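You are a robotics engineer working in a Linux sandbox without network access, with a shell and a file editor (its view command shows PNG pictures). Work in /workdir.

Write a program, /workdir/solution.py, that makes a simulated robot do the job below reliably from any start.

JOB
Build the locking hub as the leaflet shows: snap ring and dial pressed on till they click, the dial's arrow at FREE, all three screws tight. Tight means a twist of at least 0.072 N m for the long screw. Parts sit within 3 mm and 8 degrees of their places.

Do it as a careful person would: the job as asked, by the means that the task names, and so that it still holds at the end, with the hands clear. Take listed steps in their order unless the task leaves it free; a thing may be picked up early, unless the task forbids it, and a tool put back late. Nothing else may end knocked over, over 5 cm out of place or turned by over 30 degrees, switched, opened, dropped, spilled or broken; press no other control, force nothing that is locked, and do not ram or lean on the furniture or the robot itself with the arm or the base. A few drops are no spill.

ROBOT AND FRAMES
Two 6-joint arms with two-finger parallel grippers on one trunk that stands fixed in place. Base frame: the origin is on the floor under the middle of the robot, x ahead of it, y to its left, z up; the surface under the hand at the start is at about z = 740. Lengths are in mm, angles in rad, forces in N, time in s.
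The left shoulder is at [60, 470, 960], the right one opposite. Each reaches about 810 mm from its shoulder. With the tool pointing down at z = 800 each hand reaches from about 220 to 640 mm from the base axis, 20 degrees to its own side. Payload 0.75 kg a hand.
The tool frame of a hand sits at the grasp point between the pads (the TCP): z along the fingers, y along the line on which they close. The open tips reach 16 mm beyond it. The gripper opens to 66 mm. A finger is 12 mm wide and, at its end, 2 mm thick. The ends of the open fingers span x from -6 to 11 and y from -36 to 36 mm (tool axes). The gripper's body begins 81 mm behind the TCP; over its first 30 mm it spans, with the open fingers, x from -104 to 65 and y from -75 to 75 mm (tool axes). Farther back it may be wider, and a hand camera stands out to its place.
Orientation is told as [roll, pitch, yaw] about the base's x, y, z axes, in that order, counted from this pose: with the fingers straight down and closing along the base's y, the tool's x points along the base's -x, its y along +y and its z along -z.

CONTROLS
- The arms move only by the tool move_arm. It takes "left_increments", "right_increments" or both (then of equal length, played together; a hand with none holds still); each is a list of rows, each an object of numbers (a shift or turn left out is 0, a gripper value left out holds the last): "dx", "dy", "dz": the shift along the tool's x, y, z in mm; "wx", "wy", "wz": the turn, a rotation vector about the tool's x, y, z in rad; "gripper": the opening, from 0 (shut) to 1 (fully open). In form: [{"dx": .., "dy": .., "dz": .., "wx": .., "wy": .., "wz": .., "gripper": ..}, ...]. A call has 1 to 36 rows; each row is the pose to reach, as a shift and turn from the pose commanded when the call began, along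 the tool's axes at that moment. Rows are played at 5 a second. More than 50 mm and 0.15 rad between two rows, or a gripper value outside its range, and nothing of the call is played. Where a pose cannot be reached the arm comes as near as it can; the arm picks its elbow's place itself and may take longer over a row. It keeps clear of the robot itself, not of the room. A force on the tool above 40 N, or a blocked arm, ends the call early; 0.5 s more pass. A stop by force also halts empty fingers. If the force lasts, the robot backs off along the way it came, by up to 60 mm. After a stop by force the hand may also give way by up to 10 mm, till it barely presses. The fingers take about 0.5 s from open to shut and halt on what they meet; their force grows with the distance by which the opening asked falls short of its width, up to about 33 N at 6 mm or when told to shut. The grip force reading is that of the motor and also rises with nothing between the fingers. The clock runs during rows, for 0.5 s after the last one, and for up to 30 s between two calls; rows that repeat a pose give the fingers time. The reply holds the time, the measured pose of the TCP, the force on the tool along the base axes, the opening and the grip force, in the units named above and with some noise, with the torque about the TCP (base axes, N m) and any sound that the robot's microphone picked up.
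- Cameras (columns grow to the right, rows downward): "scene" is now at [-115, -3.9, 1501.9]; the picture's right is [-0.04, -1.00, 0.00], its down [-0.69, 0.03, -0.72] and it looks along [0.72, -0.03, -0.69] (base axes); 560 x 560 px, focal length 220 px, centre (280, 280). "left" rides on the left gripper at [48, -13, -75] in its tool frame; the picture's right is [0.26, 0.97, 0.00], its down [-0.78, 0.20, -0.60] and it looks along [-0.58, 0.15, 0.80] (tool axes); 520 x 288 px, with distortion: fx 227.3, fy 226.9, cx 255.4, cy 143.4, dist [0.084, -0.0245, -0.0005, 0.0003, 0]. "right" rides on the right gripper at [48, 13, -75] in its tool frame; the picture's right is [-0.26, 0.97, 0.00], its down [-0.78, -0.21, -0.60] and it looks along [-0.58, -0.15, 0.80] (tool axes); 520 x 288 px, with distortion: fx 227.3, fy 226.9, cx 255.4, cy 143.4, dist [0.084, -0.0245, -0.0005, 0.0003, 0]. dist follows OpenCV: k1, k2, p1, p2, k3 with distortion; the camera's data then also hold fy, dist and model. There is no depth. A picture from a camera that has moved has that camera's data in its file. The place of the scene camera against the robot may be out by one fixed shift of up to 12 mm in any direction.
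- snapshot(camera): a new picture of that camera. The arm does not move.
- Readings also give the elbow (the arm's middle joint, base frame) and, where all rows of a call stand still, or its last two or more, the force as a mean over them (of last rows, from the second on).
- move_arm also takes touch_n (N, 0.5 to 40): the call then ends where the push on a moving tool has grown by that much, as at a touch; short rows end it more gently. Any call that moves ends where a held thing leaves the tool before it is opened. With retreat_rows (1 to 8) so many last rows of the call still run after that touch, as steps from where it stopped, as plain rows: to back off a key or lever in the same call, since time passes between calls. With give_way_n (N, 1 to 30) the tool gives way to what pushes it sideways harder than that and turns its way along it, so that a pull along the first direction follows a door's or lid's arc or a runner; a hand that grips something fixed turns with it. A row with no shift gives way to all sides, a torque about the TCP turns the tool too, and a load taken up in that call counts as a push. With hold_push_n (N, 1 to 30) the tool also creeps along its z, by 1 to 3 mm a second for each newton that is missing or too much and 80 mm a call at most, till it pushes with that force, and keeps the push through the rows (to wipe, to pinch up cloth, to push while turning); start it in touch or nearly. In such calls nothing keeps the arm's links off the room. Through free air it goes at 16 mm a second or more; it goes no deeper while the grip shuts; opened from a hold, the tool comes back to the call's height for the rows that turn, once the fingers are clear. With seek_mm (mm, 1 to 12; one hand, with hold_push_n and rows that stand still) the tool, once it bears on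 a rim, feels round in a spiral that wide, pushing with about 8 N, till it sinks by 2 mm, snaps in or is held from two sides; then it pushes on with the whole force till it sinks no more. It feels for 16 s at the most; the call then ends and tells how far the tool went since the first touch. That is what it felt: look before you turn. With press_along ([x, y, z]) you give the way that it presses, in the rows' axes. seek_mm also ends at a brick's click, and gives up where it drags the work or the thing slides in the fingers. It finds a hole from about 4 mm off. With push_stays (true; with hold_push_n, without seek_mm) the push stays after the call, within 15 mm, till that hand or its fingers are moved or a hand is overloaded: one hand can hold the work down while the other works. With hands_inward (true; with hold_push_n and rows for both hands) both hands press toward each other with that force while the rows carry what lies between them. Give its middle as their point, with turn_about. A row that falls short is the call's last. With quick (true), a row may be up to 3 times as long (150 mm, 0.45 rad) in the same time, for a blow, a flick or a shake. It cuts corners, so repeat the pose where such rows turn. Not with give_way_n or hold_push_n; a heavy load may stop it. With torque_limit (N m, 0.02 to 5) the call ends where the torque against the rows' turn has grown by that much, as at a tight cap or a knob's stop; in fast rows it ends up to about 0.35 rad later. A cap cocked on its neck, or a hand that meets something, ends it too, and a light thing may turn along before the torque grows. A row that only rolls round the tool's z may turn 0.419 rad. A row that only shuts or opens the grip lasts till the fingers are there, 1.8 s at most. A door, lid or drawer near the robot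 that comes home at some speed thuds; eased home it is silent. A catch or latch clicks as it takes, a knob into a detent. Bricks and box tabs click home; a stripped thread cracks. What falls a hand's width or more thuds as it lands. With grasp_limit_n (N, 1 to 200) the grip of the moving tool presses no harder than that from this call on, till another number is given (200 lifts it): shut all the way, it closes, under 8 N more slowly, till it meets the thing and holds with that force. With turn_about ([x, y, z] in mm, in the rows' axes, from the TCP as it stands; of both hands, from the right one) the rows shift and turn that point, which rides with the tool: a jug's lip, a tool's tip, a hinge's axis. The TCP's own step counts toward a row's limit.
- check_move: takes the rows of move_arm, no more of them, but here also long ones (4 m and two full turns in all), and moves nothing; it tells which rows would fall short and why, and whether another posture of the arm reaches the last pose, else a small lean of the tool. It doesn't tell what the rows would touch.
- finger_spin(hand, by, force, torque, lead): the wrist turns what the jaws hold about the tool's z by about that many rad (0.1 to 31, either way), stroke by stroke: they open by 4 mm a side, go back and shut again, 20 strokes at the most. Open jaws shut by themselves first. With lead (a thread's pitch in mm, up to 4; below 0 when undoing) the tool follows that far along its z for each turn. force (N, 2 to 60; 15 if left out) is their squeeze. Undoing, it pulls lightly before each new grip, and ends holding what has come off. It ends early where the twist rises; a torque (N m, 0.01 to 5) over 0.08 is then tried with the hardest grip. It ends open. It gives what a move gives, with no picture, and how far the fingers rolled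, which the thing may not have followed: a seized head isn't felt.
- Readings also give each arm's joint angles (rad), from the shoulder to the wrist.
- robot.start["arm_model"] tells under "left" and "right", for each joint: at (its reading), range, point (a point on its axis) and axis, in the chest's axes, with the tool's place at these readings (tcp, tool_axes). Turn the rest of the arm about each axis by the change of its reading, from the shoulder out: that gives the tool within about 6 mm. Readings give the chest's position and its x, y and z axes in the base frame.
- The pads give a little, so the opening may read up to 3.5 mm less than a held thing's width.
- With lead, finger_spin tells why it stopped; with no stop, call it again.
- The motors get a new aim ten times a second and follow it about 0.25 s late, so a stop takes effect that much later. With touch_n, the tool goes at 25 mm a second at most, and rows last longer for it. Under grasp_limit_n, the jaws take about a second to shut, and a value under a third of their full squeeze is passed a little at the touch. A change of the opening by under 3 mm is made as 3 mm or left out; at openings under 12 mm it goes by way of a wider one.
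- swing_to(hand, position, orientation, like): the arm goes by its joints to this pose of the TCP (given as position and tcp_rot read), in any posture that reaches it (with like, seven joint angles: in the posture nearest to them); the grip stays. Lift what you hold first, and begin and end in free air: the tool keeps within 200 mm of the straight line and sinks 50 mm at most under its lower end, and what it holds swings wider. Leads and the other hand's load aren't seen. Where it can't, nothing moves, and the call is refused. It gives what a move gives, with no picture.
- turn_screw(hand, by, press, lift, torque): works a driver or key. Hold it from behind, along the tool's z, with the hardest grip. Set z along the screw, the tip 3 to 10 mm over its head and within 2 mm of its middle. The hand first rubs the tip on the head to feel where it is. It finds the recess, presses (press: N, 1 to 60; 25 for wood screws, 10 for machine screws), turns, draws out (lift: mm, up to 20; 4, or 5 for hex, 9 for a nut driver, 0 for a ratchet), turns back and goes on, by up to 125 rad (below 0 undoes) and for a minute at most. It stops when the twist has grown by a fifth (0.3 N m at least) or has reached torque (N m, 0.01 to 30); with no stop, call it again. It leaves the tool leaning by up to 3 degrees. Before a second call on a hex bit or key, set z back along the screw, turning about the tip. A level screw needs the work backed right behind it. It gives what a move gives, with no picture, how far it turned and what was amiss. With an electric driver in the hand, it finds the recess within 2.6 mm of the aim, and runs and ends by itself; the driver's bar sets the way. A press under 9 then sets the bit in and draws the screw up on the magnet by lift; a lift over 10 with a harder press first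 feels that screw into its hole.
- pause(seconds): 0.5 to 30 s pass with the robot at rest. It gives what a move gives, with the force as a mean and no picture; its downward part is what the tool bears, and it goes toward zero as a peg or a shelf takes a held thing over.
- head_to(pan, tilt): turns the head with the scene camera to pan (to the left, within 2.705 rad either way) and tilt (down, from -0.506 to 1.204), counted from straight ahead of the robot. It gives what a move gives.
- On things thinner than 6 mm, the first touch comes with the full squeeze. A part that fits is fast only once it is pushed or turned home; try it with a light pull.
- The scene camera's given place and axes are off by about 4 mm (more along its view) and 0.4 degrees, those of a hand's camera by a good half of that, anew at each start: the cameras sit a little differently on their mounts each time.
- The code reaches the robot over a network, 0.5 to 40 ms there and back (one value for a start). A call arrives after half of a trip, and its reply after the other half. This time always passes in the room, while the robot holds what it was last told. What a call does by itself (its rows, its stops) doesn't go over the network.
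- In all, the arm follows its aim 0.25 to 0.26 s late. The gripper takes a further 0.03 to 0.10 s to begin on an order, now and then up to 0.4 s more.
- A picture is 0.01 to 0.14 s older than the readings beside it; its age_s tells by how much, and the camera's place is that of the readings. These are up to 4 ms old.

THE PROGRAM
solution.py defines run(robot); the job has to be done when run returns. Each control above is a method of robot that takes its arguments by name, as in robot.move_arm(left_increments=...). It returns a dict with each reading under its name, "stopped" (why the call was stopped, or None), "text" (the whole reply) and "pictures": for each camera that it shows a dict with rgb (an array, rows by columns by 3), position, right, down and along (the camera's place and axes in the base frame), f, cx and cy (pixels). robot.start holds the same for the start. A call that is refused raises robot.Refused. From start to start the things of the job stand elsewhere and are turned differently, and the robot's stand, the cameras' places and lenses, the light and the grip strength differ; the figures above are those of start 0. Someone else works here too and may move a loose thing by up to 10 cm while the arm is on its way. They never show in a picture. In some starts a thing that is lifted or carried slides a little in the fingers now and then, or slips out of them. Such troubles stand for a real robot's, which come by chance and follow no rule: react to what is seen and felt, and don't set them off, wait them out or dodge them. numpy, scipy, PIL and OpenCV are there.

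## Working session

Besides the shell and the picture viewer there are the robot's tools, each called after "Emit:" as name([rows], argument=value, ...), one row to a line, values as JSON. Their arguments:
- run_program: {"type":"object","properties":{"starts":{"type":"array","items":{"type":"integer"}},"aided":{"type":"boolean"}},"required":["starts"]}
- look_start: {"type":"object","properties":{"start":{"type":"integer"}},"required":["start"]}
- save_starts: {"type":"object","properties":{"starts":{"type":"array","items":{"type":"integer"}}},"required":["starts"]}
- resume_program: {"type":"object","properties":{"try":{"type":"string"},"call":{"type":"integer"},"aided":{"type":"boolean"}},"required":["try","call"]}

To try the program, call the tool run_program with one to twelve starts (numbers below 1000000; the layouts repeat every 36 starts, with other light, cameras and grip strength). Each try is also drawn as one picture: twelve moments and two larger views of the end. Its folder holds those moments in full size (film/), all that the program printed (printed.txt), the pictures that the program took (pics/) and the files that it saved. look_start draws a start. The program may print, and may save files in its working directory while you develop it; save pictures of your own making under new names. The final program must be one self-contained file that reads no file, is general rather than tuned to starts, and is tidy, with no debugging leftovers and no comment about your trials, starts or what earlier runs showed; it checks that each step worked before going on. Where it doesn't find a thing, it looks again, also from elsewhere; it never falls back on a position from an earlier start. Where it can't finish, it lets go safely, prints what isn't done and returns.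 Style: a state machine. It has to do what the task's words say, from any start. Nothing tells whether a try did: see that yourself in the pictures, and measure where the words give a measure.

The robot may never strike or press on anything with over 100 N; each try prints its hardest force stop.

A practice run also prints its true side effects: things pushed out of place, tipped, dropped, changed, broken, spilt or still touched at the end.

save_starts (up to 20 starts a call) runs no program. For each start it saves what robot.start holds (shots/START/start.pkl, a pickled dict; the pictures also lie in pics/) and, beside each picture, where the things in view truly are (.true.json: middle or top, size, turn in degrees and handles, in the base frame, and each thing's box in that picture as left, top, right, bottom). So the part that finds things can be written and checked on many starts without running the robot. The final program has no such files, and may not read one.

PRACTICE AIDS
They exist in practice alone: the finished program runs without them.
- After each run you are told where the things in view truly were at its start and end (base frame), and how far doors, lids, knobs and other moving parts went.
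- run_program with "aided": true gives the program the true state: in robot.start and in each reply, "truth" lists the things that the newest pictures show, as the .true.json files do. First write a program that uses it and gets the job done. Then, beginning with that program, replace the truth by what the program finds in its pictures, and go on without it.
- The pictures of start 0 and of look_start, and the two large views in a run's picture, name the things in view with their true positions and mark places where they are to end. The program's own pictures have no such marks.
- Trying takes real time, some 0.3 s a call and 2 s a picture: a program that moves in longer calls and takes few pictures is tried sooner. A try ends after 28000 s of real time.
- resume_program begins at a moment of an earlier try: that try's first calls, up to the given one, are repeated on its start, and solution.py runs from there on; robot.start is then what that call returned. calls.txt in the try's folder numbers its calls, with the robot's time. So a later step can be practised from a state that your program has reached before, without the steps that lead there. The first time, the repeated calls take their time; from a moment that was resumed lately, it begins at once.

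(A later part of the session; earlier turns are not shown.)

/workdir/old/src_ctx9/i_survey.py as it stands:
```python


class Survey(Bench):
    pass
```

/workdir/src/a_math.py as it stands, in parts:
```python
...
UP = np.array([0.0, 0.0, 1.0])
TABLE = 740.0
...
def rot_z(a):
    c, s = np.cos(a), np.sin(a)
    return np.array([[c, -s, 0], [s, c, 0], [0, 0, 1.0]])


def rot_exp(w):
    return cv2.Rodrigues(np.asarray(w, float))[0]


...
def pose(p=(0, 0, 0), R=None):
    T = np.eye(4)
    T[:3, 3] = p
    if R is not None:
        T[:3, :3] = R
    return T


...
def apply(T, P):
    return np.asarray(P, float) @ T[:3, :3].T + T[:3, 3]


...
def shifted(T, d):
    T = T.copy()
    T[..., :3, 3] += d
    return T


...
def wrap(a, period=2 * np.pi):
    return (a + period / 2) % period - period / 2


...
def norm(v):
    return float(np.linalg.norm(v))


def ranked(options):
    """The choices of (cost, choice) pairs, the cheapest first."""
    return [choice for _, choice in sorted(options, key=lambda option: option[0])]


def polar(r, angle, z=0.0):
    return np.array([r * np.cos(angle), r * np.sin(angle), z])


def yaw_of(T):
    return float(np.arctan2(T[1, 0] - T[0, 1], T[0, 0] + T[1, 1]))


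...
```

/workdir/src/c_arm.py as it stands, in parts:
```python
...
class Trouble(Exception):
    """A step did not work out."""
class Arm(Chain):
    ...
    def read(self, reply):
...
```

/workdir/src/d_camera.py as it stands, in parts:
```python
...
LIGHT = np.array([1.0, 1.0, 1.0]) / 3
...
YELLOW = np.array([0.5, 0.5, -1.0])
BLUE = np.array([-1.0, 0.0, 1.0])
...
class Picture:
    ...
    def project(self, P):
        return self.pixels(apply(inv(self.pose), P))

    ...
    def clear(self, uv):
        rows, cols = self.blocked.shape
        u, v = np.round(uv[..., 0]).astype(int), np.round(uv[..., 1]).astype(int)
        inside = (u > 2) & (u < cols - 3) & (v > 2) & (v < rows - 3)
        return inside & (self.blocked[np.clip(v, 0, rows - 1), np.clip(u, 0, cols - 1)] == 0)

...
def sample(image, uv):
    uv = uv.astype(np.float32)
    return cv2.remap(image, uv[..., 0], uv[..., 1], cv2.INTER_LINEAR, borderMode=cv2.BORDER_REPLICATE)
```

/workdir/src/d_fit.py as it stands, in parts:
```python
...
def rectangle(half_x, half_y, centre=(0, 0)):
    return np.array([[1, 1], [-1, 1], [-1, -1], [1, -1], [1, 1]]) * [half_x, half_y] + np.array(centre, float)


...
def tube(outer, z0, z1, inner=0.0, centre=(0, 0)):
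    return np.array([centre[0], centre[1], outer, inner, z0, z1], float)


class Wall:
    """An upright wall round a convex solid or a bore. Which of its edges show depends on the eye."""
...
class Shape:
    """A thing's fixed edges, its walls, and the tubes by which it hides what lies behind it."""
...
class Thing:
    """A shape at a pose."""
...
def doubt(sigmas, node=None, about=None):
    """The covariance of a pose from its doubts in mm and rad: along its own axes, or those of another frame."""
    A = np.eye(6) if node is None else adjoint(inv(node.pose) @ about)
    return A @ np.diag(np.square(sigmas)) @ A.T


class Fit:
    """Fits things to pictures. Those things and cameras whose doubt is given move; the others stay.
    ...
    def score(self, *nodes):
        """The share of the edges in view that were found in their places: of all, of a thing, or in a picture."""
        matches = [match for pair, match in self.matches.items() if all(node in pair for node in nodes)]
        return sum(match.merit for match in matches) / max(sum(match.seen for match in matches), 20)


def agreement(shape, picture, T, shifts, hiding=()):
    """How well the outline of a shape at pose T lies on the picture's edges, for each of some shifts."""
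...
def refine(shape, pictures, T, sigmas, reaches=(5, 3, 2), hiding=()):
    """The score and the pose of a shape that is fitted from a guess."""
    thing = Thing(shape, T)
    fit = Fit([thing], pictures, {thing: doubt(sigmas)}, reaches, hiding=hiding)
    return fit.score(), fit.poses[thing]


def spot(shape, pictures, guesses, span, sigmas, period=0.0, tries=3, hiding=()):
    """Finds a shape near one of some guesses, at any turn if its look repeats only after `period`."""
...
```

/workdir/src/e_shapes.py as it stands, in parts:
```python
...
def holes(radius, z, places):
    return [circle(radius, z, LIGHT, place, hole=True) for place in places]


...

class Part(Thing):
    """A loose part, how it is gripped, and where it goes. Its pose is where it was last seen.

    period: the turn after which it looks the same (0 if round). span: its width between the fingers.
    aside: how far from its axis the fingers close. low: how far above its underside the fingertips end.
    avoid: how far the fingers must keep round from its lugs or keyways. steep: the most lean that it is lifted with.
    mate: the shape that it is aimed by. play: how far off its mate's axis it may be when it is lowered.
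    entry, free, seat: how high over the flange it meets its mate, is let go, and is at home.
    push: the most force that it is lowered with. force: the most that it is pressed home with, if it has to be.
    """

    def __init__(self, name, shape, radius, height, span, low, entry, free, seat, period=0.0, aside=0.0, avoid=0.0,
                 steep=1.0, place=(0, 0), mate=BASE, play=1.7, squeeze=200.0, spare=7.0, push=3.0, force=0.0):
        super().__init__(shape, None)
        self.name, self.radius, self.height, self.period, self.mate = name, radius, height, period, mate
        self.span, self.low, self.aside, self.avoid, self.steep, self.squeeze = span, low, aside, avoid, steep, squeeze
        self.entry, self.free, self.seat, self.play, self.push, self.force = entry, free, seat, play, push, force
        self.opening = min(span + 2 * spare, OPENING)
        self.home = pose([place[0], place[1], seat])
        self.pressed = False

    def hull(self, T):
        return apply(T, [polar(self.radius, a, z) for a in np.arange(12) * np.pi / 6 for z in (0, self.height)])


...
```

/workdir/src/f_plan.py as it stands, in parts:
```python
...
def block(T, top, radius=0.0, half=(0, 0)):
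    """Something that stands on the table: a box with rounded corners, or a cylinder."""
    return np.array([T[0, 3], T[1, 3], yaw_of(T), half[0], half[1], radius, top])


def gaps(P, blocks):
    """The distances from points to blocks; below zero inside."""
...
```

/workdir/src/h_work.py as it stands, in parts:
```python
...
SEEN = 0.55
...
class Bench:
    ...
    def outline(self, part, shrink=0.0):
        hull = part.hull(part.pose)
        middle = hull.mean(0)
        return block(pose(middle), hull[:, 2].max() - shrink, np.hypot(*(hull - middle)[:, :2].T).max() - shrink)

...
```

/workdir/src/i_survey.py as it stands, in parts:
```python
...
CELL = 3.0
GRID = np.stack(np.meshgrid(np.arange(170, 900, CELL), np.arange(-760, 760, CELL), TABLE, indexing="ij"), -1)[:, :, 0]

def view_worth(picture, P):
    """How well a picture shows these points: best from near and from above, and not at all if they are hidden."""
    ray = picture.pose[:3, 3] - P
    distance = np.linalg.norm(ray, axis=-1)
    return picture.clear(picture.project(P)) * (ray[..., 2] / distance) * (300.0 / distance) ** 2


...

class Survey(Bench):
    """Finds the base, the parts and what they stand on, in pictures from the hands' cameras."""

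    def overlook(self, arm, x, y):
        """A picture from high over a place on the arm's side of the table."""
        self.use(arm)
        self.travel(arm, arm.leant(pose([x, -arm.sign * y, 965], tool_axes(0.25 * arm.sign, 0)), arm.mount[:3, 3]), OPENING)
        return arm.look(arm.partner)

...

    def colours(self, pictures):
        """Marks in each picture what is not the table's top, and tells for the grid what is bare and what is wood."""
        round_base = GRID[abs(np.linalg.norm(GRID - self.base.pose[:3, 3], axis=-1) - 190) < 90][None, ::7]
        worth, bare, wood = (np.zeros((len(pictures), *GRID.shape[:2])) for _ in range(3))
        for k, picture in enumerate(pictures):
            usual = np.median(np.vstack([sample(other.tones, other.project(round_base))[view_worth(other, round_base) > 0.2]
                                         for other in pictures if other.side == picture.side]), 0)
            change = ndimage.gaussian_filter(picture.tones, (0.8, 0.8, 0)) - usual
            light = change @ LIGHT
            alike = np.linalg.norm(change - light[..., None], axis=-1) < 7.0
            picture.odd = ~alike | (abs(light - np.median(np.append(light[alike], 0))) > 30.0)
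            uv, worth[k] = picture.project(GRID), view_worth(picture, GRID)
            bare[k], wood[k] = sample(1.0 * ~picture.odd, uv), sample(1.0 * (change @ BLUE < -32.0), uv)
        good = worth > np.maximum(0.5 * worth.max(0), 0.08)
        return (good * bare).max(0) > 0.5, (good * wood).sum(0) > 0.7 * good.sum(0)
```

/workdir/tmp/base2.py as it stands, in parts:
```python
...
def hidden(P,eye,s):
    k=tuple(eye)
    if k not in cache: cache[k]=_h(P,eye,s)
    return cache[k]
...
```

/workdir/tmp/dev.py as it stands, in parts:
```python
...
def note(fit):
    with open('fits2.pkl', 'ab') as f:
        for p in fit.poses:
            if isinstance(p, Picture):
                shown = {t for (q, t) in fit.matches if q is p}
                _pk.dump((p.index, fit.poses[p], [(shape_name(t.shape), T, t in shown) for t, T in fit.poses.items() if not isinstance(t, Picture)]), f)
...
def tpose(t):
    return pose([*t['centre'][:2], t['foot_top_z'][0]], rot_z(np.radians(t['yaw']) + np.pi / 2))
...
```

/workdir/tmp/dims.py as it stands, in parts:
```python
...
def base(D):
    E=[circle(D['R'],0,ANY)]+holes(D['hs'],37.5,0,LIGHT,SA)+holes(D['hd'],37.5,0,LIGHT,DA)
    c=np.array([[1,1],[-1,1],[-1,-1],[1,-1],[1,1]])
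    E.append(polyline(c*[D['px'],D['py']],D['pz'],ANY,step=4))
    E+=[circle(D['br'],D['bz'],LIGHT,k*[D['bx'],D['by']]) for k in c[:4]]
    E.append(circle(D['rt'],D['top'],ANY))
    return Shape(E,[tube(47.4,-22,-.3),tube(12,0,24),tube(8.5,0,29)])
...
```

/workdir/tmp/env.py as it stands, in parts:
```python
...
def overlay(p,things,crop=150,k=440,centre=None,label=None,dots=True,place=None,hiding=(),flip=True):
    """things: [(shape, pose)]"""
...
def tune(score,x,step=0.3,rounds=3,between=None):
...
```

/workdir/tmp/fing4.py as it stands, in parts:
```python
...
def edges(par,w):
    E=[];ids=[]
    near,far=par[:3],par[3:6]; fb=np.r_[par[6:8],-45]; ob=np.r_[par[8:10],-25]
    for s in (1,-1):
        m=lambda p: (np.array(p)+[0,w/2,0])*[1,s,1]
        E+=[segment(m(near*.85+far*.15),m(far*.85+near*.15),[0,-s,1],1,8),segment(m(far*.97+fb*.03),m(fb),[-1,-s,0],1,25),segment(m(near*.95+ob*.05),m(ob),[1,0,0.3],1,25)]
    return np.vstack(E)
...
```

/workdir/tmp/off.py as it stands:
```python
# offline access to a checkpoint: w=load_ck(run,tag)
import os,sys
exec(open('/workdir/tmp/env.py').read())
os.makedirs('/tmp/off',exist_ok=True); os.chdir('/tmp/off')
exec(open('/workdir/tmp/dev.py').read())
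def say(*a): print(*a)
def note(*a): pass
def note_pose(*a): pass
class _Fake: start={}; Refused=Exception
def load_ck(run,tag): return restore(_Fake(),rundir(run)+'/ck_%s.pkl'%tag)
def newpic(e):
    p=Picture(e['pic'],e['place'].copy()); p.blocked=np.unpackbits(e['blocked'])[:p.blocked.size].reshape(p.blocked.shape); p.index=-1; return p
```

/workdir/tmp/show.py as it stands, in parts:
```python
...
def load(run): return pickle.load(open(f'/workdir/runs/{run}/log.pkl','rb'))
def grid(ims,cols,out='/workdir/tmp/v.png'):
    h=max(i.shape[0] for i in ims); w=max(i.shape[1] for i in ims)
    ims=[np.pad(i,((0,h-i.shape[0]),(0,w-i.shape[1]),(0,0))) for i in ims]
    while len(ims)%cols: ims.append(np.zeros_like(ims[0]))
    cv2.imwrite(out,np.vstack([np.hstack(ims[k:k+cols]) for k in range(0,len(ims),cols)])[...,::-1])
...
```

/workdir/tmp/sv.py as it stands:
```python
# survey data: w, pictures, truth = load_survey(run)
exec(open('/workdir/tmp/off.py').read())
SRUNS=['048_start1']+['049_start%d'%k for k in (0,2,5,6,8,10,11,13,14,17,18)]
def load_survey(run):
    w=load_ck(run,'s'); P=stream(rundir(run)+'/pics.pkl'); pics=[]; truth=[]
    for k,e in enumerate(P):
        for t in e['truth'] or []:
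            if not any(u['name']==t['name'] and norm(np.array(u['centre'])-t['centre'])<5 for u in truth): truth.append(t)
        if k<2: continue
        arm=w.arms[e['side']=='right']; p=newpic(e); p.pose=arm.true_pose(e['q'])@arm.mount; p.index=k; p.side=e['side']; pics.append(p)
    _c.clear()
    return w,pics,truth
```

```bash
cd /workdir && cat > tmp/t4.py <<'EOF'
exec(open('/workdir/tmp/sv.py').read())
r=sys.argv[1]
w,pics,truth=load_survey(r)
ims=[p.rgb.astype('u1')[::-1,::-1] for p in pics[-12:]]
cv2.imwrite('/workdir/tmp/v.png',np.vstack([np.hstack(ims[k:k+3]) for k in range(0,12,3)])[...,::-1])
print(w.base.pose[:3,3], len(pics))
for t in truth: print(t['name'],t['centre'],t['size'],t['yaw'],t['tilt'],t['foot_top_z'])
EOF
python3 tmp/t4.py 049_start5; cat tmp/show.py | head -40
```

```text
[497.95  -9.18 770.  ] 21
dowel pin [387.0, 155.0, 765.0] [8.0, 8.0, 26.0] 27.0 0 [752.0, 778.0]
dowel pin [299.0, 250.0, 744.0] [8.0, 8.0, 26.0] 54.0 90 [739.0, 749.0]
bronze thrust washer [389.0, 285.0, 766.0] [38.0, 38.0, 4.0] -126.0 0 [764.0, 768.0]
drive gear [387.0, -8.0, 750.0] [38.0, 37.0, 20.0] 160.0 0 [740.0, 760.0]
return spring [338.0, 67.0, 753.0] [49.0, 49.0, 26.0] 167.0 0 [740.0, 766.0]
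hub body [404.0, -150.0, 757.0] [90.0, 90.0, 34.0] 47.0 0 [740.0, 774.0]
clutch ring [441.0, -341.0, 747.0] [67.0, 59.0, 14.0] 169.0 0 [740.0, 754.0]
nylon cam [471.0, -481.0, 753.0] [54.0, 54.0, 26.0] -26.0 0 [740.0, 766.0]
hub cover [621.0, -44.0, 750.0] [90.0, 90.0, 20.0] -118.0 0 [740.0, 760.0]
snap ring [344.0, 231.0, 767.0] [28.0, 28.0, 6.0] -126.0 0 [764.0, 770.0]
long screw [634.0, 207.0, 784.0] [9.0, 9.0, 64.0] -97.0 0 [752.0, 816.0]
long screw [629.0, 167.0, 784.0] [9.0, 9.0, 64.0] -97.0 0 [752.0, 816.0]
long screw [624.0, 127.0, 784.0] [9.0, 9.0, 64.0] -97.0 0 [752.0, 816.0]
hub dial [525.0, -211.0, 752.0] [53.0, 53.0, 25.0] -157.0 0 [740.0, 765.0]
gear board [412.0, 257.0, 753.0] [200.0, 150.0, 27.0] -126.0 0 [740.0, 767.0]
stubby screwdriver [616.0, -228.0, 794.0] [95.0, 36.0, 33.0] -111.0 84 [745.0, 843.0]
long screw holder [629.0, 167.0, 766.0] [140.0, 60.0, 52.0] -97.0 0 [740.0, 792.0]
screwdriver holder [616.0, -224.0, 760.0] [50.0, 50.0, 40.0] -104.0 0 [740.0, 780.0]
hub leaflet [829.0, -13.0, 873.0] [420.0, 193.0, 265.0] -84.0 0 [740.0, 1005.0]
import pickle,sys,cv2,numpy as np
def load(run): return pickle.load(open(f'/workdir/runs/{run}/log.pkl','rb'))
def grid(ims,cols,out='/workdir/tmp/v.png'):
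    h=max(i.shape[0] for i in ims); w=max(i.shape[1] for i in ims)
    ims=[np.pad(i,((0,h-i.shape[0]),(0,w-i.shape[1]),(0,0))) for i in ims]
    while len(ims)%cols: ims.append(np.zeros_like(ims[0]))
    cv2.imwrite(out,np.vstack([np.hstack(ims[k:k+cols]) for k in range(0,len(ims),cols)])[...,::-1])
def up(im,f,label=None,gamma=1.0):
    im=cv2.resize(np.ascontiguousarray(im),None,fx=f,fy=f,interpolation=cv2.INTER_CUBIC)
    if gamma!=1: im=(255*(im/255.)**gamma).astype('u1')
    if label is not None: cv2.putText(im,str(label),(4,16),0,0.55,(255,255,0),1,cv2.LINE_AA)
    return im
if __name__=='__main__':
    L=[e for e in load(sys.argv[1]) if e['kind']=='pic']
    tags=sys.argv[2].split(',')
    ims=[up(e['pic']['rgb'][::-1,::-1][70:288,110:410],2.1,f"{i} {e['tag']}",0.75) for i,e in enumerate(L) if e['tag'] in tags]
    grid(ims,3)
```

View /workdir/tmp/v.png

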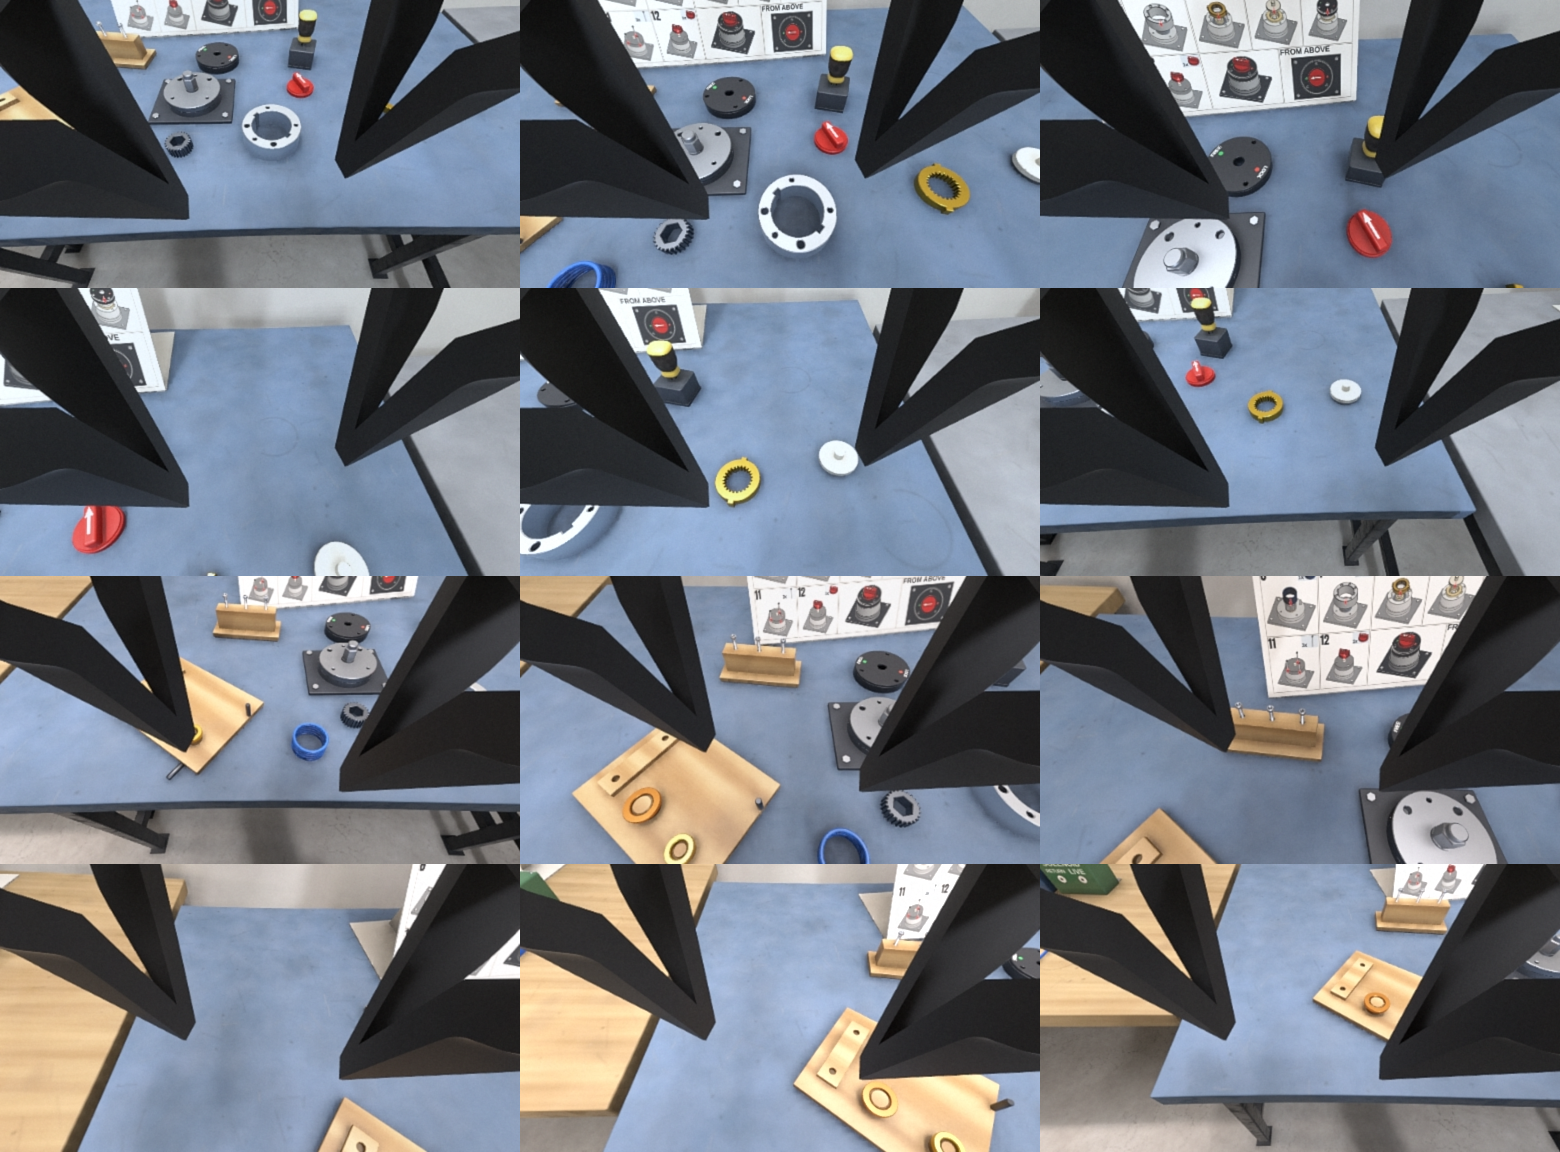

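```bash
cd /workdir && cat > tmp/t5.py <<'EOF'
import pickle,numpy as np
T=pickle.load(open('/workdir/tmp/truths.pkl','rb'))
for n,ts in sorted(T.items()):
    b=[t for t in ts if t['name']=='gear board']
    out=[]
    for t in ts:
        if t['name'] in('dowel pin',) or (t['tilt']>3 and 'screwdriver' not in t['name']) or (t['foot_top_z'][0]>742 and t['name'] not in ('long screw','stubby screwdriver','snap ring','bronze thrust washer')):
            s=''
            if b:
                a=np.radians(b[0]['yaw']+90); d=np.array(t['centre'][:2])-b[0]['centre'][:2]
                s='b(%d,%d)'%(d[0]*np.cos(a)+d[1]*np.sin(a),-d[0]*np.sin(a)+d[1]*np.cos(a))
            out.append('%s %d,%d z%d t%d %s'%(t['name'].split()[-1],*t['centre'][:2],t['foot_top_z'][0],t['tilt'],s))
    print(n,len(ts),' | '.join(out))
EOF
python3 tmp/t5.py
```

```text
0 16 pin 429,261 z752 t0 b(8,98) | pin 466,19 z740 t0 b(45,-144)
1 18 pin 433,255 z739 t90 b(76,-114) | pin 436,504 z740 t0 b(83,134) | gear 278,482 z737 t24 b(-74,115)
2 18 pin 393,91 z748 t0 b(54,-225) | pin 602,339 z740 t0 b(263,23)
3 18 pin 574,271 z740 t0 b(143,94) | pin 335,127 z740 t0 b(-109,-23)
4 18 pin 286,100 z740 t0 b(-156,-73) | pin 522,220 z740 t0 b(80,47)
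5 16 pin 387,155 z752 t0 b(39,-97) | pin 299,250 z739 t90 b(-87,-72)
6 16 pin 571,341 z740 t0 b(139,56) | pin 428,141 z740 t0 b(-45,-106) | spring 470,33 z740 t12 b(-28,-221)
7 17 pin 319,434 z740 t0 b(-136,97) | pin 613,174 z740 t0 b(158,-163)
8 17 gear 517,61 z738 t16 b(148,-205) | pin 511,138 z740 t0 b(142,-128)
9 16 pin 529,403 z740 t0 b(54,130) | pin 682,215 z740 t0 b(213,-51)
10 16 pin 452,330 z752 t0 b(65,29) | gear 472,261 z738 t32 b(84,-39) | spring 415,413 z740 t20 b(29,113)
11 17 pin 392,68 z740 t0 b(-137,-242) | gear 422,158 z738 t15 b(-72,-173)
12 17 pin 606,134 z740 t0 b(238,-124) | pin 474,257 z740 t0 b(164,39) | gear 433,78 z737 t33 b(56,-108)
13 16 pin 530,38 z740 t0 b(124,-100) | pin 281,178 z740 t0 b(-111,60) | gear 482,151 z736 t28 b(86,16)
```

```bash
cd /workdir && cat > tmp/t5.py <<'EOF'
exec(open('/workdir/tmp/sv.py').read())
ALL={}
for r in SRUNS:
    w,pics,ts=load_survey(r); ALL[int(r.split('start')[1])]=(w.base.pose,ts)
    b=[t for t in ts if t['name']=='gear board']
    out=[]
    for t in ts:
        if t['name'] in('dowel pin',) or (t['tilt']>3 and 'screwdriver' not in t['name']) or (t['foot_top_z'][0]>742 and t['name'] not in ('long screw','stubby screwdriver','snap ring','bronze thrust washer')):
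            s=''
            if b:
                a=np.radians(b[0]['yaw']+90); d=np.array(t['centre'][:2])-b[0]['centre'][:2]
                s='b(%d,%d)'%(d[0]*np.cos(a)+d[1]*np.sin(a),-d[0]*np.sin(a)+d[1]*np.cos(a))
            out.append('%s %d,%d z%d t%d %s'%(t['name'].split()[-1],*t['centre'][:2],t['foot_top_z'][0],t['tilt'],s))
    print(r,np.round(w.base.pose[:2,3]),len(ts),' | '.join(out))
pickle.dump(ALL,open('/workdir/tmp/alltruth.pkl','wb'))
EOF
python3 tmp/t5.py; ls shots | tr '\n' ' '
```

```text
048_start1 [447. 136.] 19 pin 433,255 z739 t90 b(76,-114) | pin 436,504 z740 t0 b(83,134) | gear 278,482 z737 t24 b(-74,115)
049_start0 [496. -66.] 19 pin 429,261 z752 t0 b(8,98) | pin 466,19 z740 t0 b(45,-144)
049_start2 [447.  89.] 19 pin 393,91 z748 t0 b(54,-225) | pin 602,339 z740 t0 b(263,23)
049_start5 [498.  -9.] 19 pin 387,155 z752 t0 b(39,-97) | pin 299,250 z739 t90 b(-87,-72)
049_start6 [546.  33.] 19 pin 571,341 z740 t0 b(139,56) | pin 428,141 z740 t0 b(-45,-106) | spring 470,33 z740 t12 b(-28,-221)
049_start8 [446.  37.] 19 gear 517,61 z738 t16 b(148,-205) | pin 511,138 z740 t0 b(142,-128) | pin 271,319 z740 t0 b(-98,53)
049_start10 [502.  89.] 19 pin 452,330 z752 t0 b(65,29) | gear 472,261 z738 t32 b(84,-39) | spring 415,413 z740 t20 b(29,113) | pin 287,225 z740 t0 b(-101,-72)
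049_start11 [491.  82.] 19 pin 392,68 z740 t0 b(-137,-242) | gear 422,158 z738 t15 b(-72,-173) | pin 358,187 z740 t0 b(-117,-120)
049_start13 [496. -62.] 19 pin 530,38 z740 t0 b(124,-100) | pin 281,178 z740 t0 b(-111,60) | gear 482,151 z736 t28 b(86,16)
049_start14 [493.  86.] 19 pin 672,249 z740 t0 b(291,-67) | pin 402,471 z740 t0 b(-13,104) | gear 440,152 z738 t26 b(79,-203) | spring 465,279 z739 t29 b(82,-73)
049_start17 [447. -66.] 19 pin 275,312 z740 t0 b(-118,140) | pin 325,-72 z740 t0 b(-88,-245)
049_start18 [499. -10.] 19 pin 345,29 z740 t0 b(-38,-210) | spring 475,74 z739 t11 b(89,-160) | pin 402,245 z752 t0 b(10,7)
0 1 10 11 12 13 14 15 16 17 18 19 2 3 36 37 38 39 4 40 41 42 43 44 45 46 47 48 49 5 50 51 52 53 54 55 6 7 8 9 
```

```bash
cd /workdir && cat > tmp/t6.py <<'EOF'
exec(open('/workdir/tmp/sv.py').read())
def ortho(p,T,half,z,res=0.5):
    xs=np.arange(half[0],-half[0],-res); ys=np.arange(half[1],-half[1],-res)
    P=apply(T,np.stack(np.meshgrid(xs,ys,z,indexing='ij'),-1)[:,:,0]); uv=p.project(P)
    im=sample(p.rgb,uv)*p.clear(uv)[...,None]
    for x in range(-80,81,20): im[np.abs(xs-x).argmin(),::4]=(255,0,0)
    for y in range(-100,101,20): im[::4,np.abs(ys-y).argmin()]=(255,0,0)
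    return im.astype('u1')
ims=[];ims2=[]
for r in SRUNS[1:9:2]:
    w,pics,truth=load_survey(r); T={t['name']:t for t in truth}
    B=tpose(T['gear board']); P=apply(B,[[x,y,12] for x in(-70,0,70) for y in (-90,0,90)])
    p=max(pics,key=lambda p:view_worth(p,P).mean()); ims.append(ortho(p,B,(90,115),24.0,0.6))
    B=tpose(T['long screw holder']); P=apply(B,[[x,y,30] for x in(-20,0,20) for y in (-60,0,60)])
    p=max(pics,key=lambda p:view_worth(p,P).mean()); ims2.append(overlay(p,[],crop=130,k=380,centre=B[:3,3]+UP*30))
    ims2.append(overlay(max(pics,key=lambda p:view_worth(p,apply(tpose(T['gear board']),[[x,y,12] for x in(-70,0,70) for y in (-90,0,90)])).mean()),[],crop=240,k=380,centre=tpose(T['gear board'])[:3,3]))
grid(ims+ims2[0::2]+ims2[1::2],4)
EOF
python3 tmp/t6.py
```

```text
(no output)
```

View /workdir/tmp/v.png

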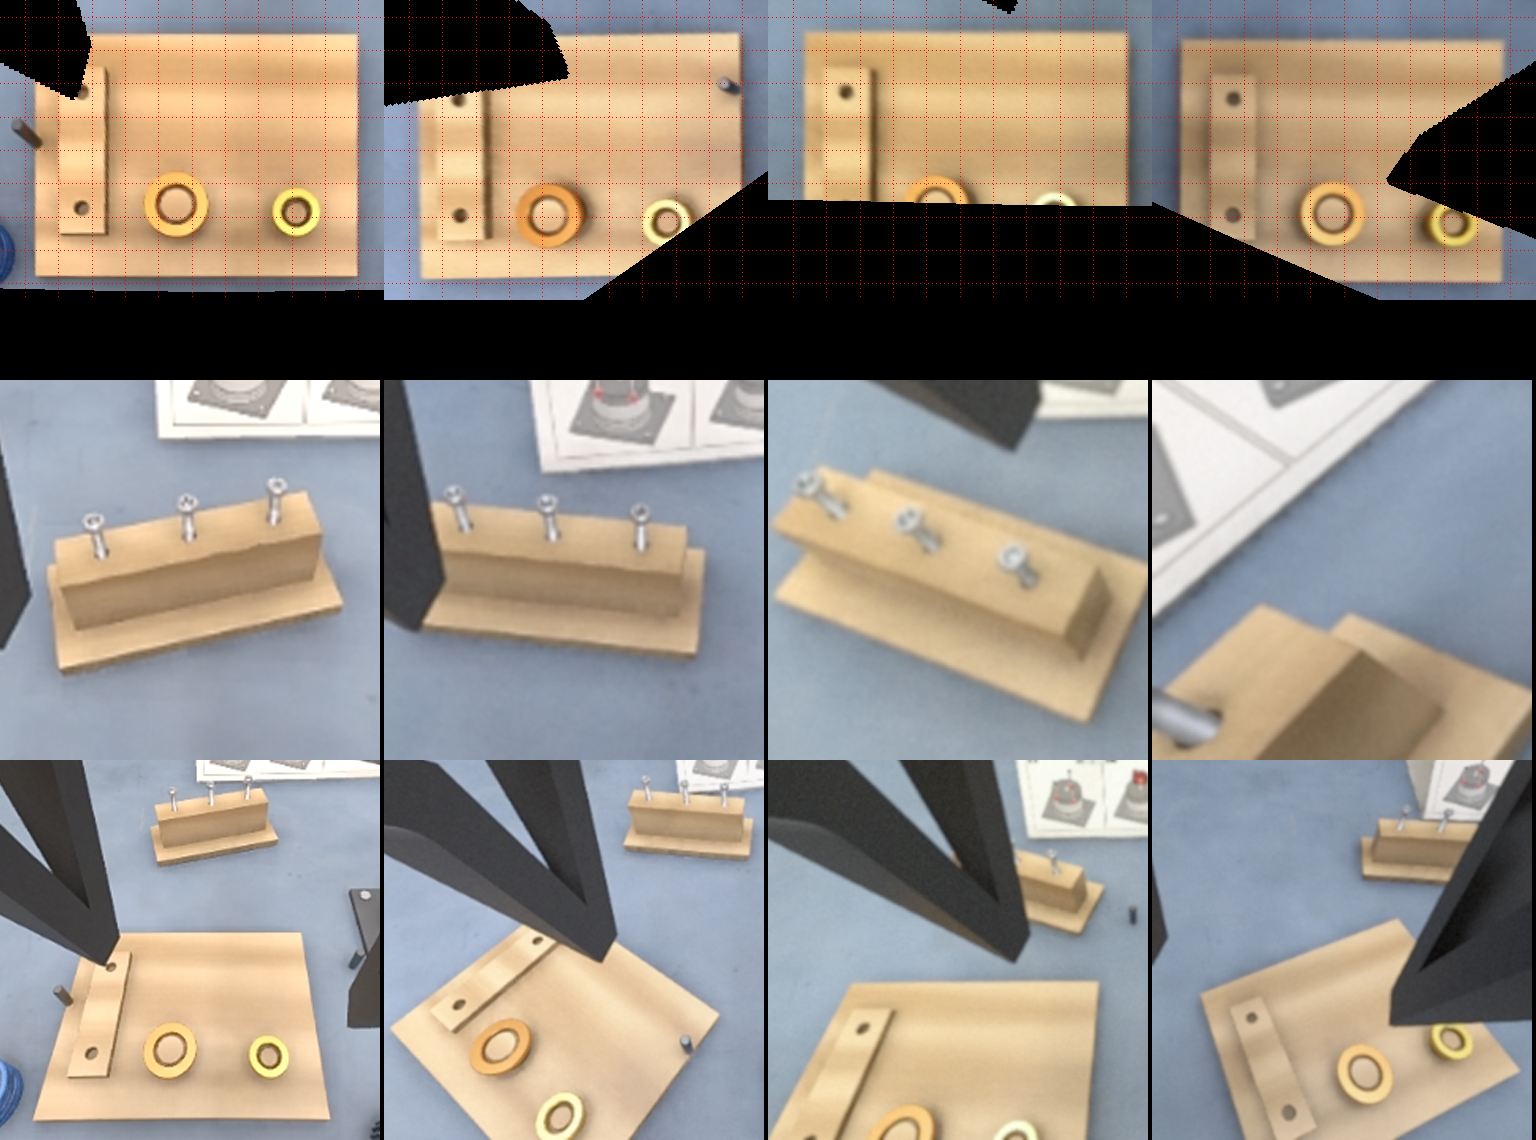

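```bash
cd /workdir && cp -r src old/src_ctx10 && python3 - <<'EOF'
import re
s=open('src/i_survey.py').read()
s=s[:s.index('    def colours(self')]
head,cls=s.split('class Survey(Bench):')
head=head[:head.index('def view_worth')]+'''TILE = 20
FAR_OFF = np.array([1.5, 1.5, 1.5, 0.006, 0.006, 0.006])
TILTS = [rot_exp(polar(tilt, a)) for tilt in (0.22, 0.48) for a in np.arange(8) * np.pi / 4]


def view_worth(picture, P):
    """How well a picture shows these points: best from near and from above, and not at all if they are hidden."""
    ray = picture.pose[:3, 3] - P
    distance = np.linalg.norm(ray, axis=-1)
    return picture.clear(picture.project(P)) * (ray[..., 2] / distance) * np.minimum(300.0 / distance, 1.3) ** 2


def best_views(pictures, P):
    """The three pictures that show some points best."""
    worth = [view_worth(picture, P) for picture in pictures]
    return ranked((-value.mean() * (value > 0).mean() ** 2, picture) for value, picture in zip(worth, pictures))[:3]


def colour_maps(pictures, middle):
    """Tells for the grid where the table's top is bare, and where there is wood."""
    round_about = GRID[abs(np.linalg.norm(GRID - middle, axis=-1) - 190) < 90][None, ::7]
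    worth, bare, wood = (np.zeros((len(pictures), *GRID.shape[:2])) for _ in range(3))
    for k, picture in enumerate(pictures):
        usual = np.median(np.vstack([sample(other.tones, other.project(round_about))[view_worth(other, round_about) > 0.2]
                                     for other in pictures if other.side == picture.side]), 0)
        change = ndimage.gaussian_filter(picture.tones, (0.8, 0.8, 0)) - usual
        light = change @ LIGHT
        alike = np.linalg.norm(change - light[..., None], axis=-1) < 5.5
        alike &= abs(light - np.median(np.append(light[alike], 0))) < 30.0
        uv, worth[k] = picture.project(GRID), view_worth(picture, GRID)
        bare[k], wood[k] = sample(1.0 * alike, uv), sample(1.0 * (change @ BLUE < -30.0), uv)
    good = worth > np.maximum(0.5 * worth.max(0), 0.08)
    return (good * bare).max(0) > 0.5, (good * wood).sum(0) > 0.7 * good.sum(0)


def table_margin(bare):
    """How far the grid's points lie inside the table's edge."""
    patches, _ = ndimage.label(ndimage.binary_opening(bare, iterations=4))
    largest = patches == np.bincount(patches[patches > 0]).argmax()
    inside = cv2.fillConvexPoly(np.zeros(bare.shape, np.uint8), cv2.convexHull(cv2.findNonZero(np.uint8(largest))), 1)
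    return CELL * ndimage.distance_transform_edt(inside)


def footprint(mask, half, turns, allowed):
    """The pose of the rectangle on the table that a mask over the grid fills best, with none of it round about."""
    ticks = np.arange(-int(norm(half) / CELL) - 5, int(norm(half) / CELL) + 6) * CELL
    P, found = np.stack(np.meshgrid(ticks, ticks, -1e3, indexing="ij"), -1)[:, :, 0], []
    for turn in turns:
        depth = gaps(P, [block(pose(R=rot_z(turn)), 0.0, half=half)])[..., 0]
        inside, outside = (depth > -25) & (depth < -2), (depth > 2) & (depth < 12)
        value = allowed * cv2.filter2D(mask.astype(np.float32), -1, inside / inside.sum() - outside / outside.sum())
        found.append((-value.max(), pose(GRID.reshape(-1, 3)[value.argmax()], rot_z(turn))))
    return ranked(found)[0]


def likely_places(shape, attitudes, pictures, floor, wanted, count):
    """The poses over the wanted points of the grid at which a shape's outline lies best on the pictures' edges."""
    value = np.zeros((len(attitudes), 3, *wanted.shape))
    for row, column in product(range(0, wanted.shape[0], TILE), range(0, wanted.shape[1], TILE)):
        tile = np.s_[row:row + TILE, column:column + TILE]
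        P = floor[tile][wanted[tile]]
        for (j, picture), (k, A) in product(enumerate(best_views(pictures, P) if len(P) else []), enumerate(attitudes)):
            value[k, j][tile][wanted[tile]] = agreement(shape, picture, shifted(A, P.mean(0)), P - P.mean(0))
    value = np.sort(ndimage.maximum_filter(value, (1, 1, 3, 3)) + 0.1 * value, 1)[:, 1:].mean(1)
    best = value.max(0) * wanted
    tops = np.argwhere((best == ndimage.maximum_filter(best, 9)) & (best > 0.15))
    return ranked((-best[i, j], shifted(attitudes[value[:, i, j].argmax()], floor[i, j])) for i, j in tops)[:count]


def confirm(shape, pictures, guesses, span, sigmas, period=0.0, hiding=()):
    """The score and the pose of a shape near some guesses, by the pictures that show that place best."""
    views = best_views(pictures, apply(guesses[0], shape.outline(1e3 * UP)[::3, :3]))
    start = spot(shape, views[:1], guesses, span, sigmas, period, 2 + len(guesses) // 4, hiding)[1]
    thing = Thing(shape, start)
    doubts = {thing: doubt(sigmas), **{view: doubt(FAR_OFF, view, start) for view in views}}
    fit = Fit([thing], views, doubts, hiding=hiding)
    note(fit)
    return fit.score(), fit.poses[thing]


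'''
cls+='''    def find_fixtures(self, pictures, bare, wood, margin):
        """Finds the board, the screws' holder and the leaflet."""
        turns, sigmas = np.arange(-1.55, 1.6, 0.05), [10, 10, 2, 0.005, 0.005, 0.05]
        guess = footprint(wood & (margin > 0), (75, 100), turns, margin > 50)
        first, board = max((confirm(BOARD, pictures, [guess @ pose(R=rot_z(turn))], 16, sigmas) for turn in (0, np.pi)),
                           key=lambda found: found[0])
        guess = footprint(wood & (gaps(GRID, [block(board, 800, half=(75, 100))])[..., 0] > 10), (30, 70), turns, margin > 50)
        second, holder = confirm(HOLDER, pictures, [guess @ pose(R=rot_z(turn)) for turn in (0, 0.08, -0.08)], 25, sigmas)
        leaflet = footprint(~bare, (96, 210), np.arange(-0.5, 0.51, 0.04), (margin > 0) & (GRID[..., 0] > self.base.pose[0, 3] + 150))
        say('fixtures %.2f %.2f' % (first, second), *[np.r_[T[:3, 3], np.degrees(yaw_of(T))] for T in (board, holder, leaflet)])
        self.found = board, holder, leaflet
        if min(first, second) < 0.6 * SEEN:
            raise Trouble("the board and the holder are not found")
        self.floors = [block(board, TABLE + 12, half=(75, 100)), block(board @ pose([0, 70, 0]), TABLE + 20, half=(50, 14)),
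                       block(board @ pose([-35, 10, 0]), TABLE + 24, 13), block(board @ pose([-40, -60, 0]), TABLE + 24, 10),
                       block(holder, TABLE + 12, half=(30, 70))]
        self.fixtures = [*self.floors, block(holder, TABLE + 52, half=(15, 66)),
                         *[block(leaflet, TABLE + 53 * (k + 1), half=(100 - 17 * k, 215)) for k in range(5)]]
'''
open('src/i_survey.py','w').write(head+'class Survey(Bench):'+cls)
s=open('src/e_shapes.py').read()
s=s.replace('''

class Part(Thing):''','''BOARD = Shape(holes(4.2, 20, [(-35, 70), (35, 70)]), [Wall(rectangle(75, 100), 0, 12, YELLOW, step=8.0)])
HOLDER = Shape(walls=[Wall(rectangle(30, 70), 0, 10, YELLOW, step=4.0),
                      Wall(rectangle(15, 65), 10, 52, YELLOW, foot=False, step=4.0)],
               tubes=[tube(14, 10, 51, centre=(0, y)) for y in np.linspace(-50, 50, 9)])


class Part(Thing):''',1)
open('src/e_shapes.py','w').write(s)
EOF
cat > tmp/t3.py <<'EOF'
exec(open('/workdir/tmp/sv.py').read())
def say(*a): pass
ims=[]; FX={}
for r in SRUNS[:12]:
    w,pics,truth=load_survey(r); t0=time.time()
    bare,wood=colour_maps(pics,w.base.pose[:3,3]); margin=table_margin(bare); t1=time.time()
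    def say(*a): out.append(a[0])
    out=[r]
    try: w.find_fixtures(pics,bare,wood,margin)
    except Trouble as t: print(t)
    T={t['name']:t for t in truth}
    for n,S,per in zip(('gear board','long screw holder','hub leaflet'),w.found,(2*np.pi,np.pi,np.pi)):
        out+=[np.round(S[:3,3]-tpose(T[n])[:3,3]),round(np.degrees(wrap(yaw_of(S)-np.radians(T[n]['yaw']+90),per)))]
    print(*out,'t %.1f %.1f'%(t1-t0,time.time()-t1))
    FX[r]=w.found
    ims.append((np.dstack([(margin>0)*90,wood*255,bare*200])[::-1,::-1]).astype('u1'))
pickle.dump(FX,open('/workdir/tmp/fx.pkl','wb'))
cv2.imwrite('/workdir/tmp/v.png',np.vstack([np.hstack(ims[k:k+3]) for k in range(0,12,3)])[...,::-1])
EOF
python3 tmp/t3.py
```

```text
048_start1 fixtures 0.80 0.54 [1. 2. 0.] 0 [3. 2. 1.] 0 [8. 5. 0.] 0 t 1.7 2.4
049_start0 fixtures 0.87 0.66 [ 3. -2.  2.] 0 [ 8.  3. -4.] 1 [6. 0. 0.] 0 t 1.7 2.3
049_start2 fixtures 0.85 0.62 [2. 5. 1.] -179 [2. 3. 4.] 0 [9. 2. 0.] -1 t 1.2 1.6
049_start5 fixtures 0.76 0.65 [1. 3. 1.] 1 [ 8.  6. -4.] 1 [10.  9.  0.] 2 t 1.3 1.6
049_start6 fixtures 0.89 0.61 [ 1. -2.  3.] 0 [ 4.  1. -0.] -1 [10. -5.  0.] -1 t 0.9 1.3
049_start8 fixtures 0.77 0.58 [1. 1. 4.] 0 [-1. -0.  5.] 0 [ 6. -2.  0.] -1 t 0.9 1.4
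049_start10 fixtures 0.71 0.66 [8. 1. 2.] 1 [14. 11. -4.] 0 [15.  3.  0.] 1 t 0.9 1.3
049_start11 fixtures 0.82 0.72 [-2. -4.  3.] 0 [ 4.  4. -4.] 0 [ 3. -5.  0.] 0 t 0.9 1.4
049_start13 fixtures 0.79 0.55 [ 2. -0.  1.] 0 [ 2.  1. -3.] 0 [6. 2. 0.] 2 t 1.1 1.4
049_start14 fixtures 0.77 0.54 [-2.  0.  1.] 1 [1. 2. 0.] 0 [5. 3. 0.] -1 t 1.2 1.6
049_start17 fixtures 0.83 0.59 [ 1. -3.  2.] 0 [ 8. -2. -3.] 0 [11. -2.  0.] -1 t 1.2 1.7
049_start18 fixtures 0.82 0.65 [3. 5. 3.] 1 [ 8.  6. -4.] 0 [12.  9.  0.] 2 t 1.2 1.4
```

View /workdir/tmp/v.png

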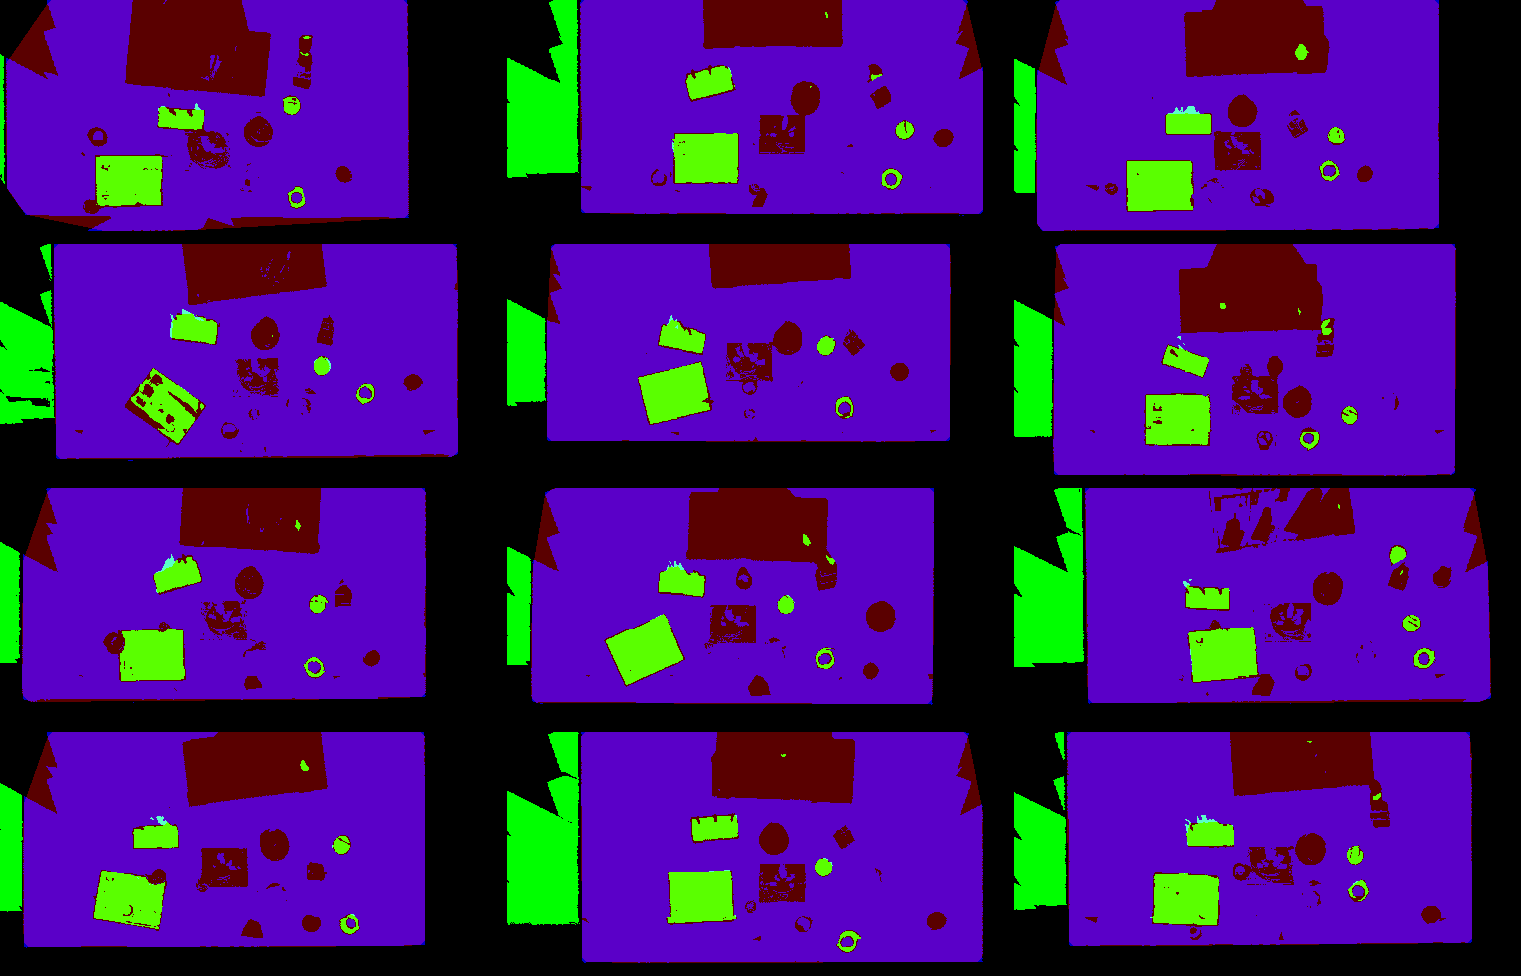

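```bash
cd /workdir && cat > tmp/t7.py <<'EOF'
exec(open('/workdir/tmp/sv.py').read())
def say(*a): pass
FX=pickle.load(open('/workdir/tmp/fx.pkl','rb'))
cases=[[],[]]
for r in SRUNS[:12]:
    w,pics,truth=load_survey(r); T={t['name']:t for t in truth}
    for k,(n,sh) in enumerate((('gear board',BOARD),('long screw holder',HOLDER))):
        S=tpose(T[n]); S[:2,3]+=[2,0]
        cases[k].append([S,best_views(pics,apply(S,sh.outline(1e3*UP)[::3,:3]))[:2]])
def board(x): return Shape(holes(x[0], x[1], [(-x[2], x[3]), (x[2], x[3])]), [Wall(rectangle(x[4], x[5]), 0, x[6], YELLOW, step=8.0)])
def holder(x): return Shape(walls=[Wall(rectangle(x[0], x[1]), 0, x[2], YELLOW, step=4.0), Wall(rectangle(x[3], x[4]), x[2], x[5], YELLOW, foot=False, step=4.0)],
               tubes=[tube(x[3]-1, 10, 51, centre=(0, y)) for y in np.linspace(-50, 50, 9)])
for mk_,x0,C in ((board,[4.2,20,35,70,75,100,12],cases[0]),(holder,[30,70,10,15,65,52],cases[1])):
    def score(x):
        sh=mk_(x); v=[]
        for S,ps in C:
            for p in ps: v.append(refine(sh,[p],S,[3,3,1.5,.005,.005,.02],(4,2))[0])
        return np.mean(v)
    print(score(np.array(x0,float))); tune(score,x0,1.0,2)
EOF
time python3 tmp/t7.py
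```

```text
0.7207295138444305
dims [  4.2  17.6  35.6  69.4  75.6 101.   12. ] score 0.899
0.5293206896326118
dims [29.6 67.  16.6 13.4 65.  52. ] score 0.678
real	0m17.126s
user	0m16.596s
sys	0m0.672s
```

```bash
cd /workdir && cat >> tmp/t7.py <<'EOF'
EOF
sed -i '/^for mk_,x0,C/,$d' tmp/t7.py && cat >> tmp/t7.py <<'EOF'
ims=[]
for x in ([30,70,12,14,65,52],[30,70,8,14,65,52]):
    sh=holder(x)
    for S,ps in cases[1][:4]:
        sc,T=refine(sh,ps[:1],S,[3,3,1.5,.005,.005,.02],(4,2))
        ims.append(overlay(ps[0],[(sh,T)],crop=120,k=390,centre=T[:3,3]+UP*25,label='%.2f'%sc))
grid(ims,4)
def score(x):
    sh=holder(x); v=[]
    for S,ps in cases[1]:
        for p in ps: v.append(refine(sh,[p],S,[3,3,1.5,.005,.005,.02],(4,2))[0])
    return np.mean(v)
for t in (4,6,8,10,12,14,16):
    print(t,[round(score([30,70,t,b,65,52]),2) for b in (10,11,12,13,14,15)])
EOF
python3 tmp/t7.py
```

```text
4 [np.float64(0.48), np.float64(0.53), np.float64(0.56), np.float64(0.58), np.float64(0.56), np.float64(0.5)]
6 [np.float64(0.49), np.float64(0.54), np.float64(0.57), np.float64(0.59), np.float64(0.56), np.float64(0.49)]
8 [np.float64(0.52), np.float64(0.57), np.float64(0.61), np.float64(0.61), np.float64(0.58), np.float64(0.5)]
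10 [np.float64(0.56), np.float64(0.62), np.float64(0.64), np.float64(0.64), np.float64(0.61), np.float64(0.53)]
12 [np.float64(0.57), np.float64(0.63), np.float64(0.65), np.float64(0.66), np.float64(0.63), np.float64(0.56)]
14 [np.float64(0.56), np.float64(0.61), np.float64(0.64), np.float64(0.65), np.float64(0.63), np.float64(0.56)]
16 [np.float64(0.54), np.float64(0.61), np.float64(0.63), np.float64(0.63), np.float64(0.62), np.float64(0.56)]
```

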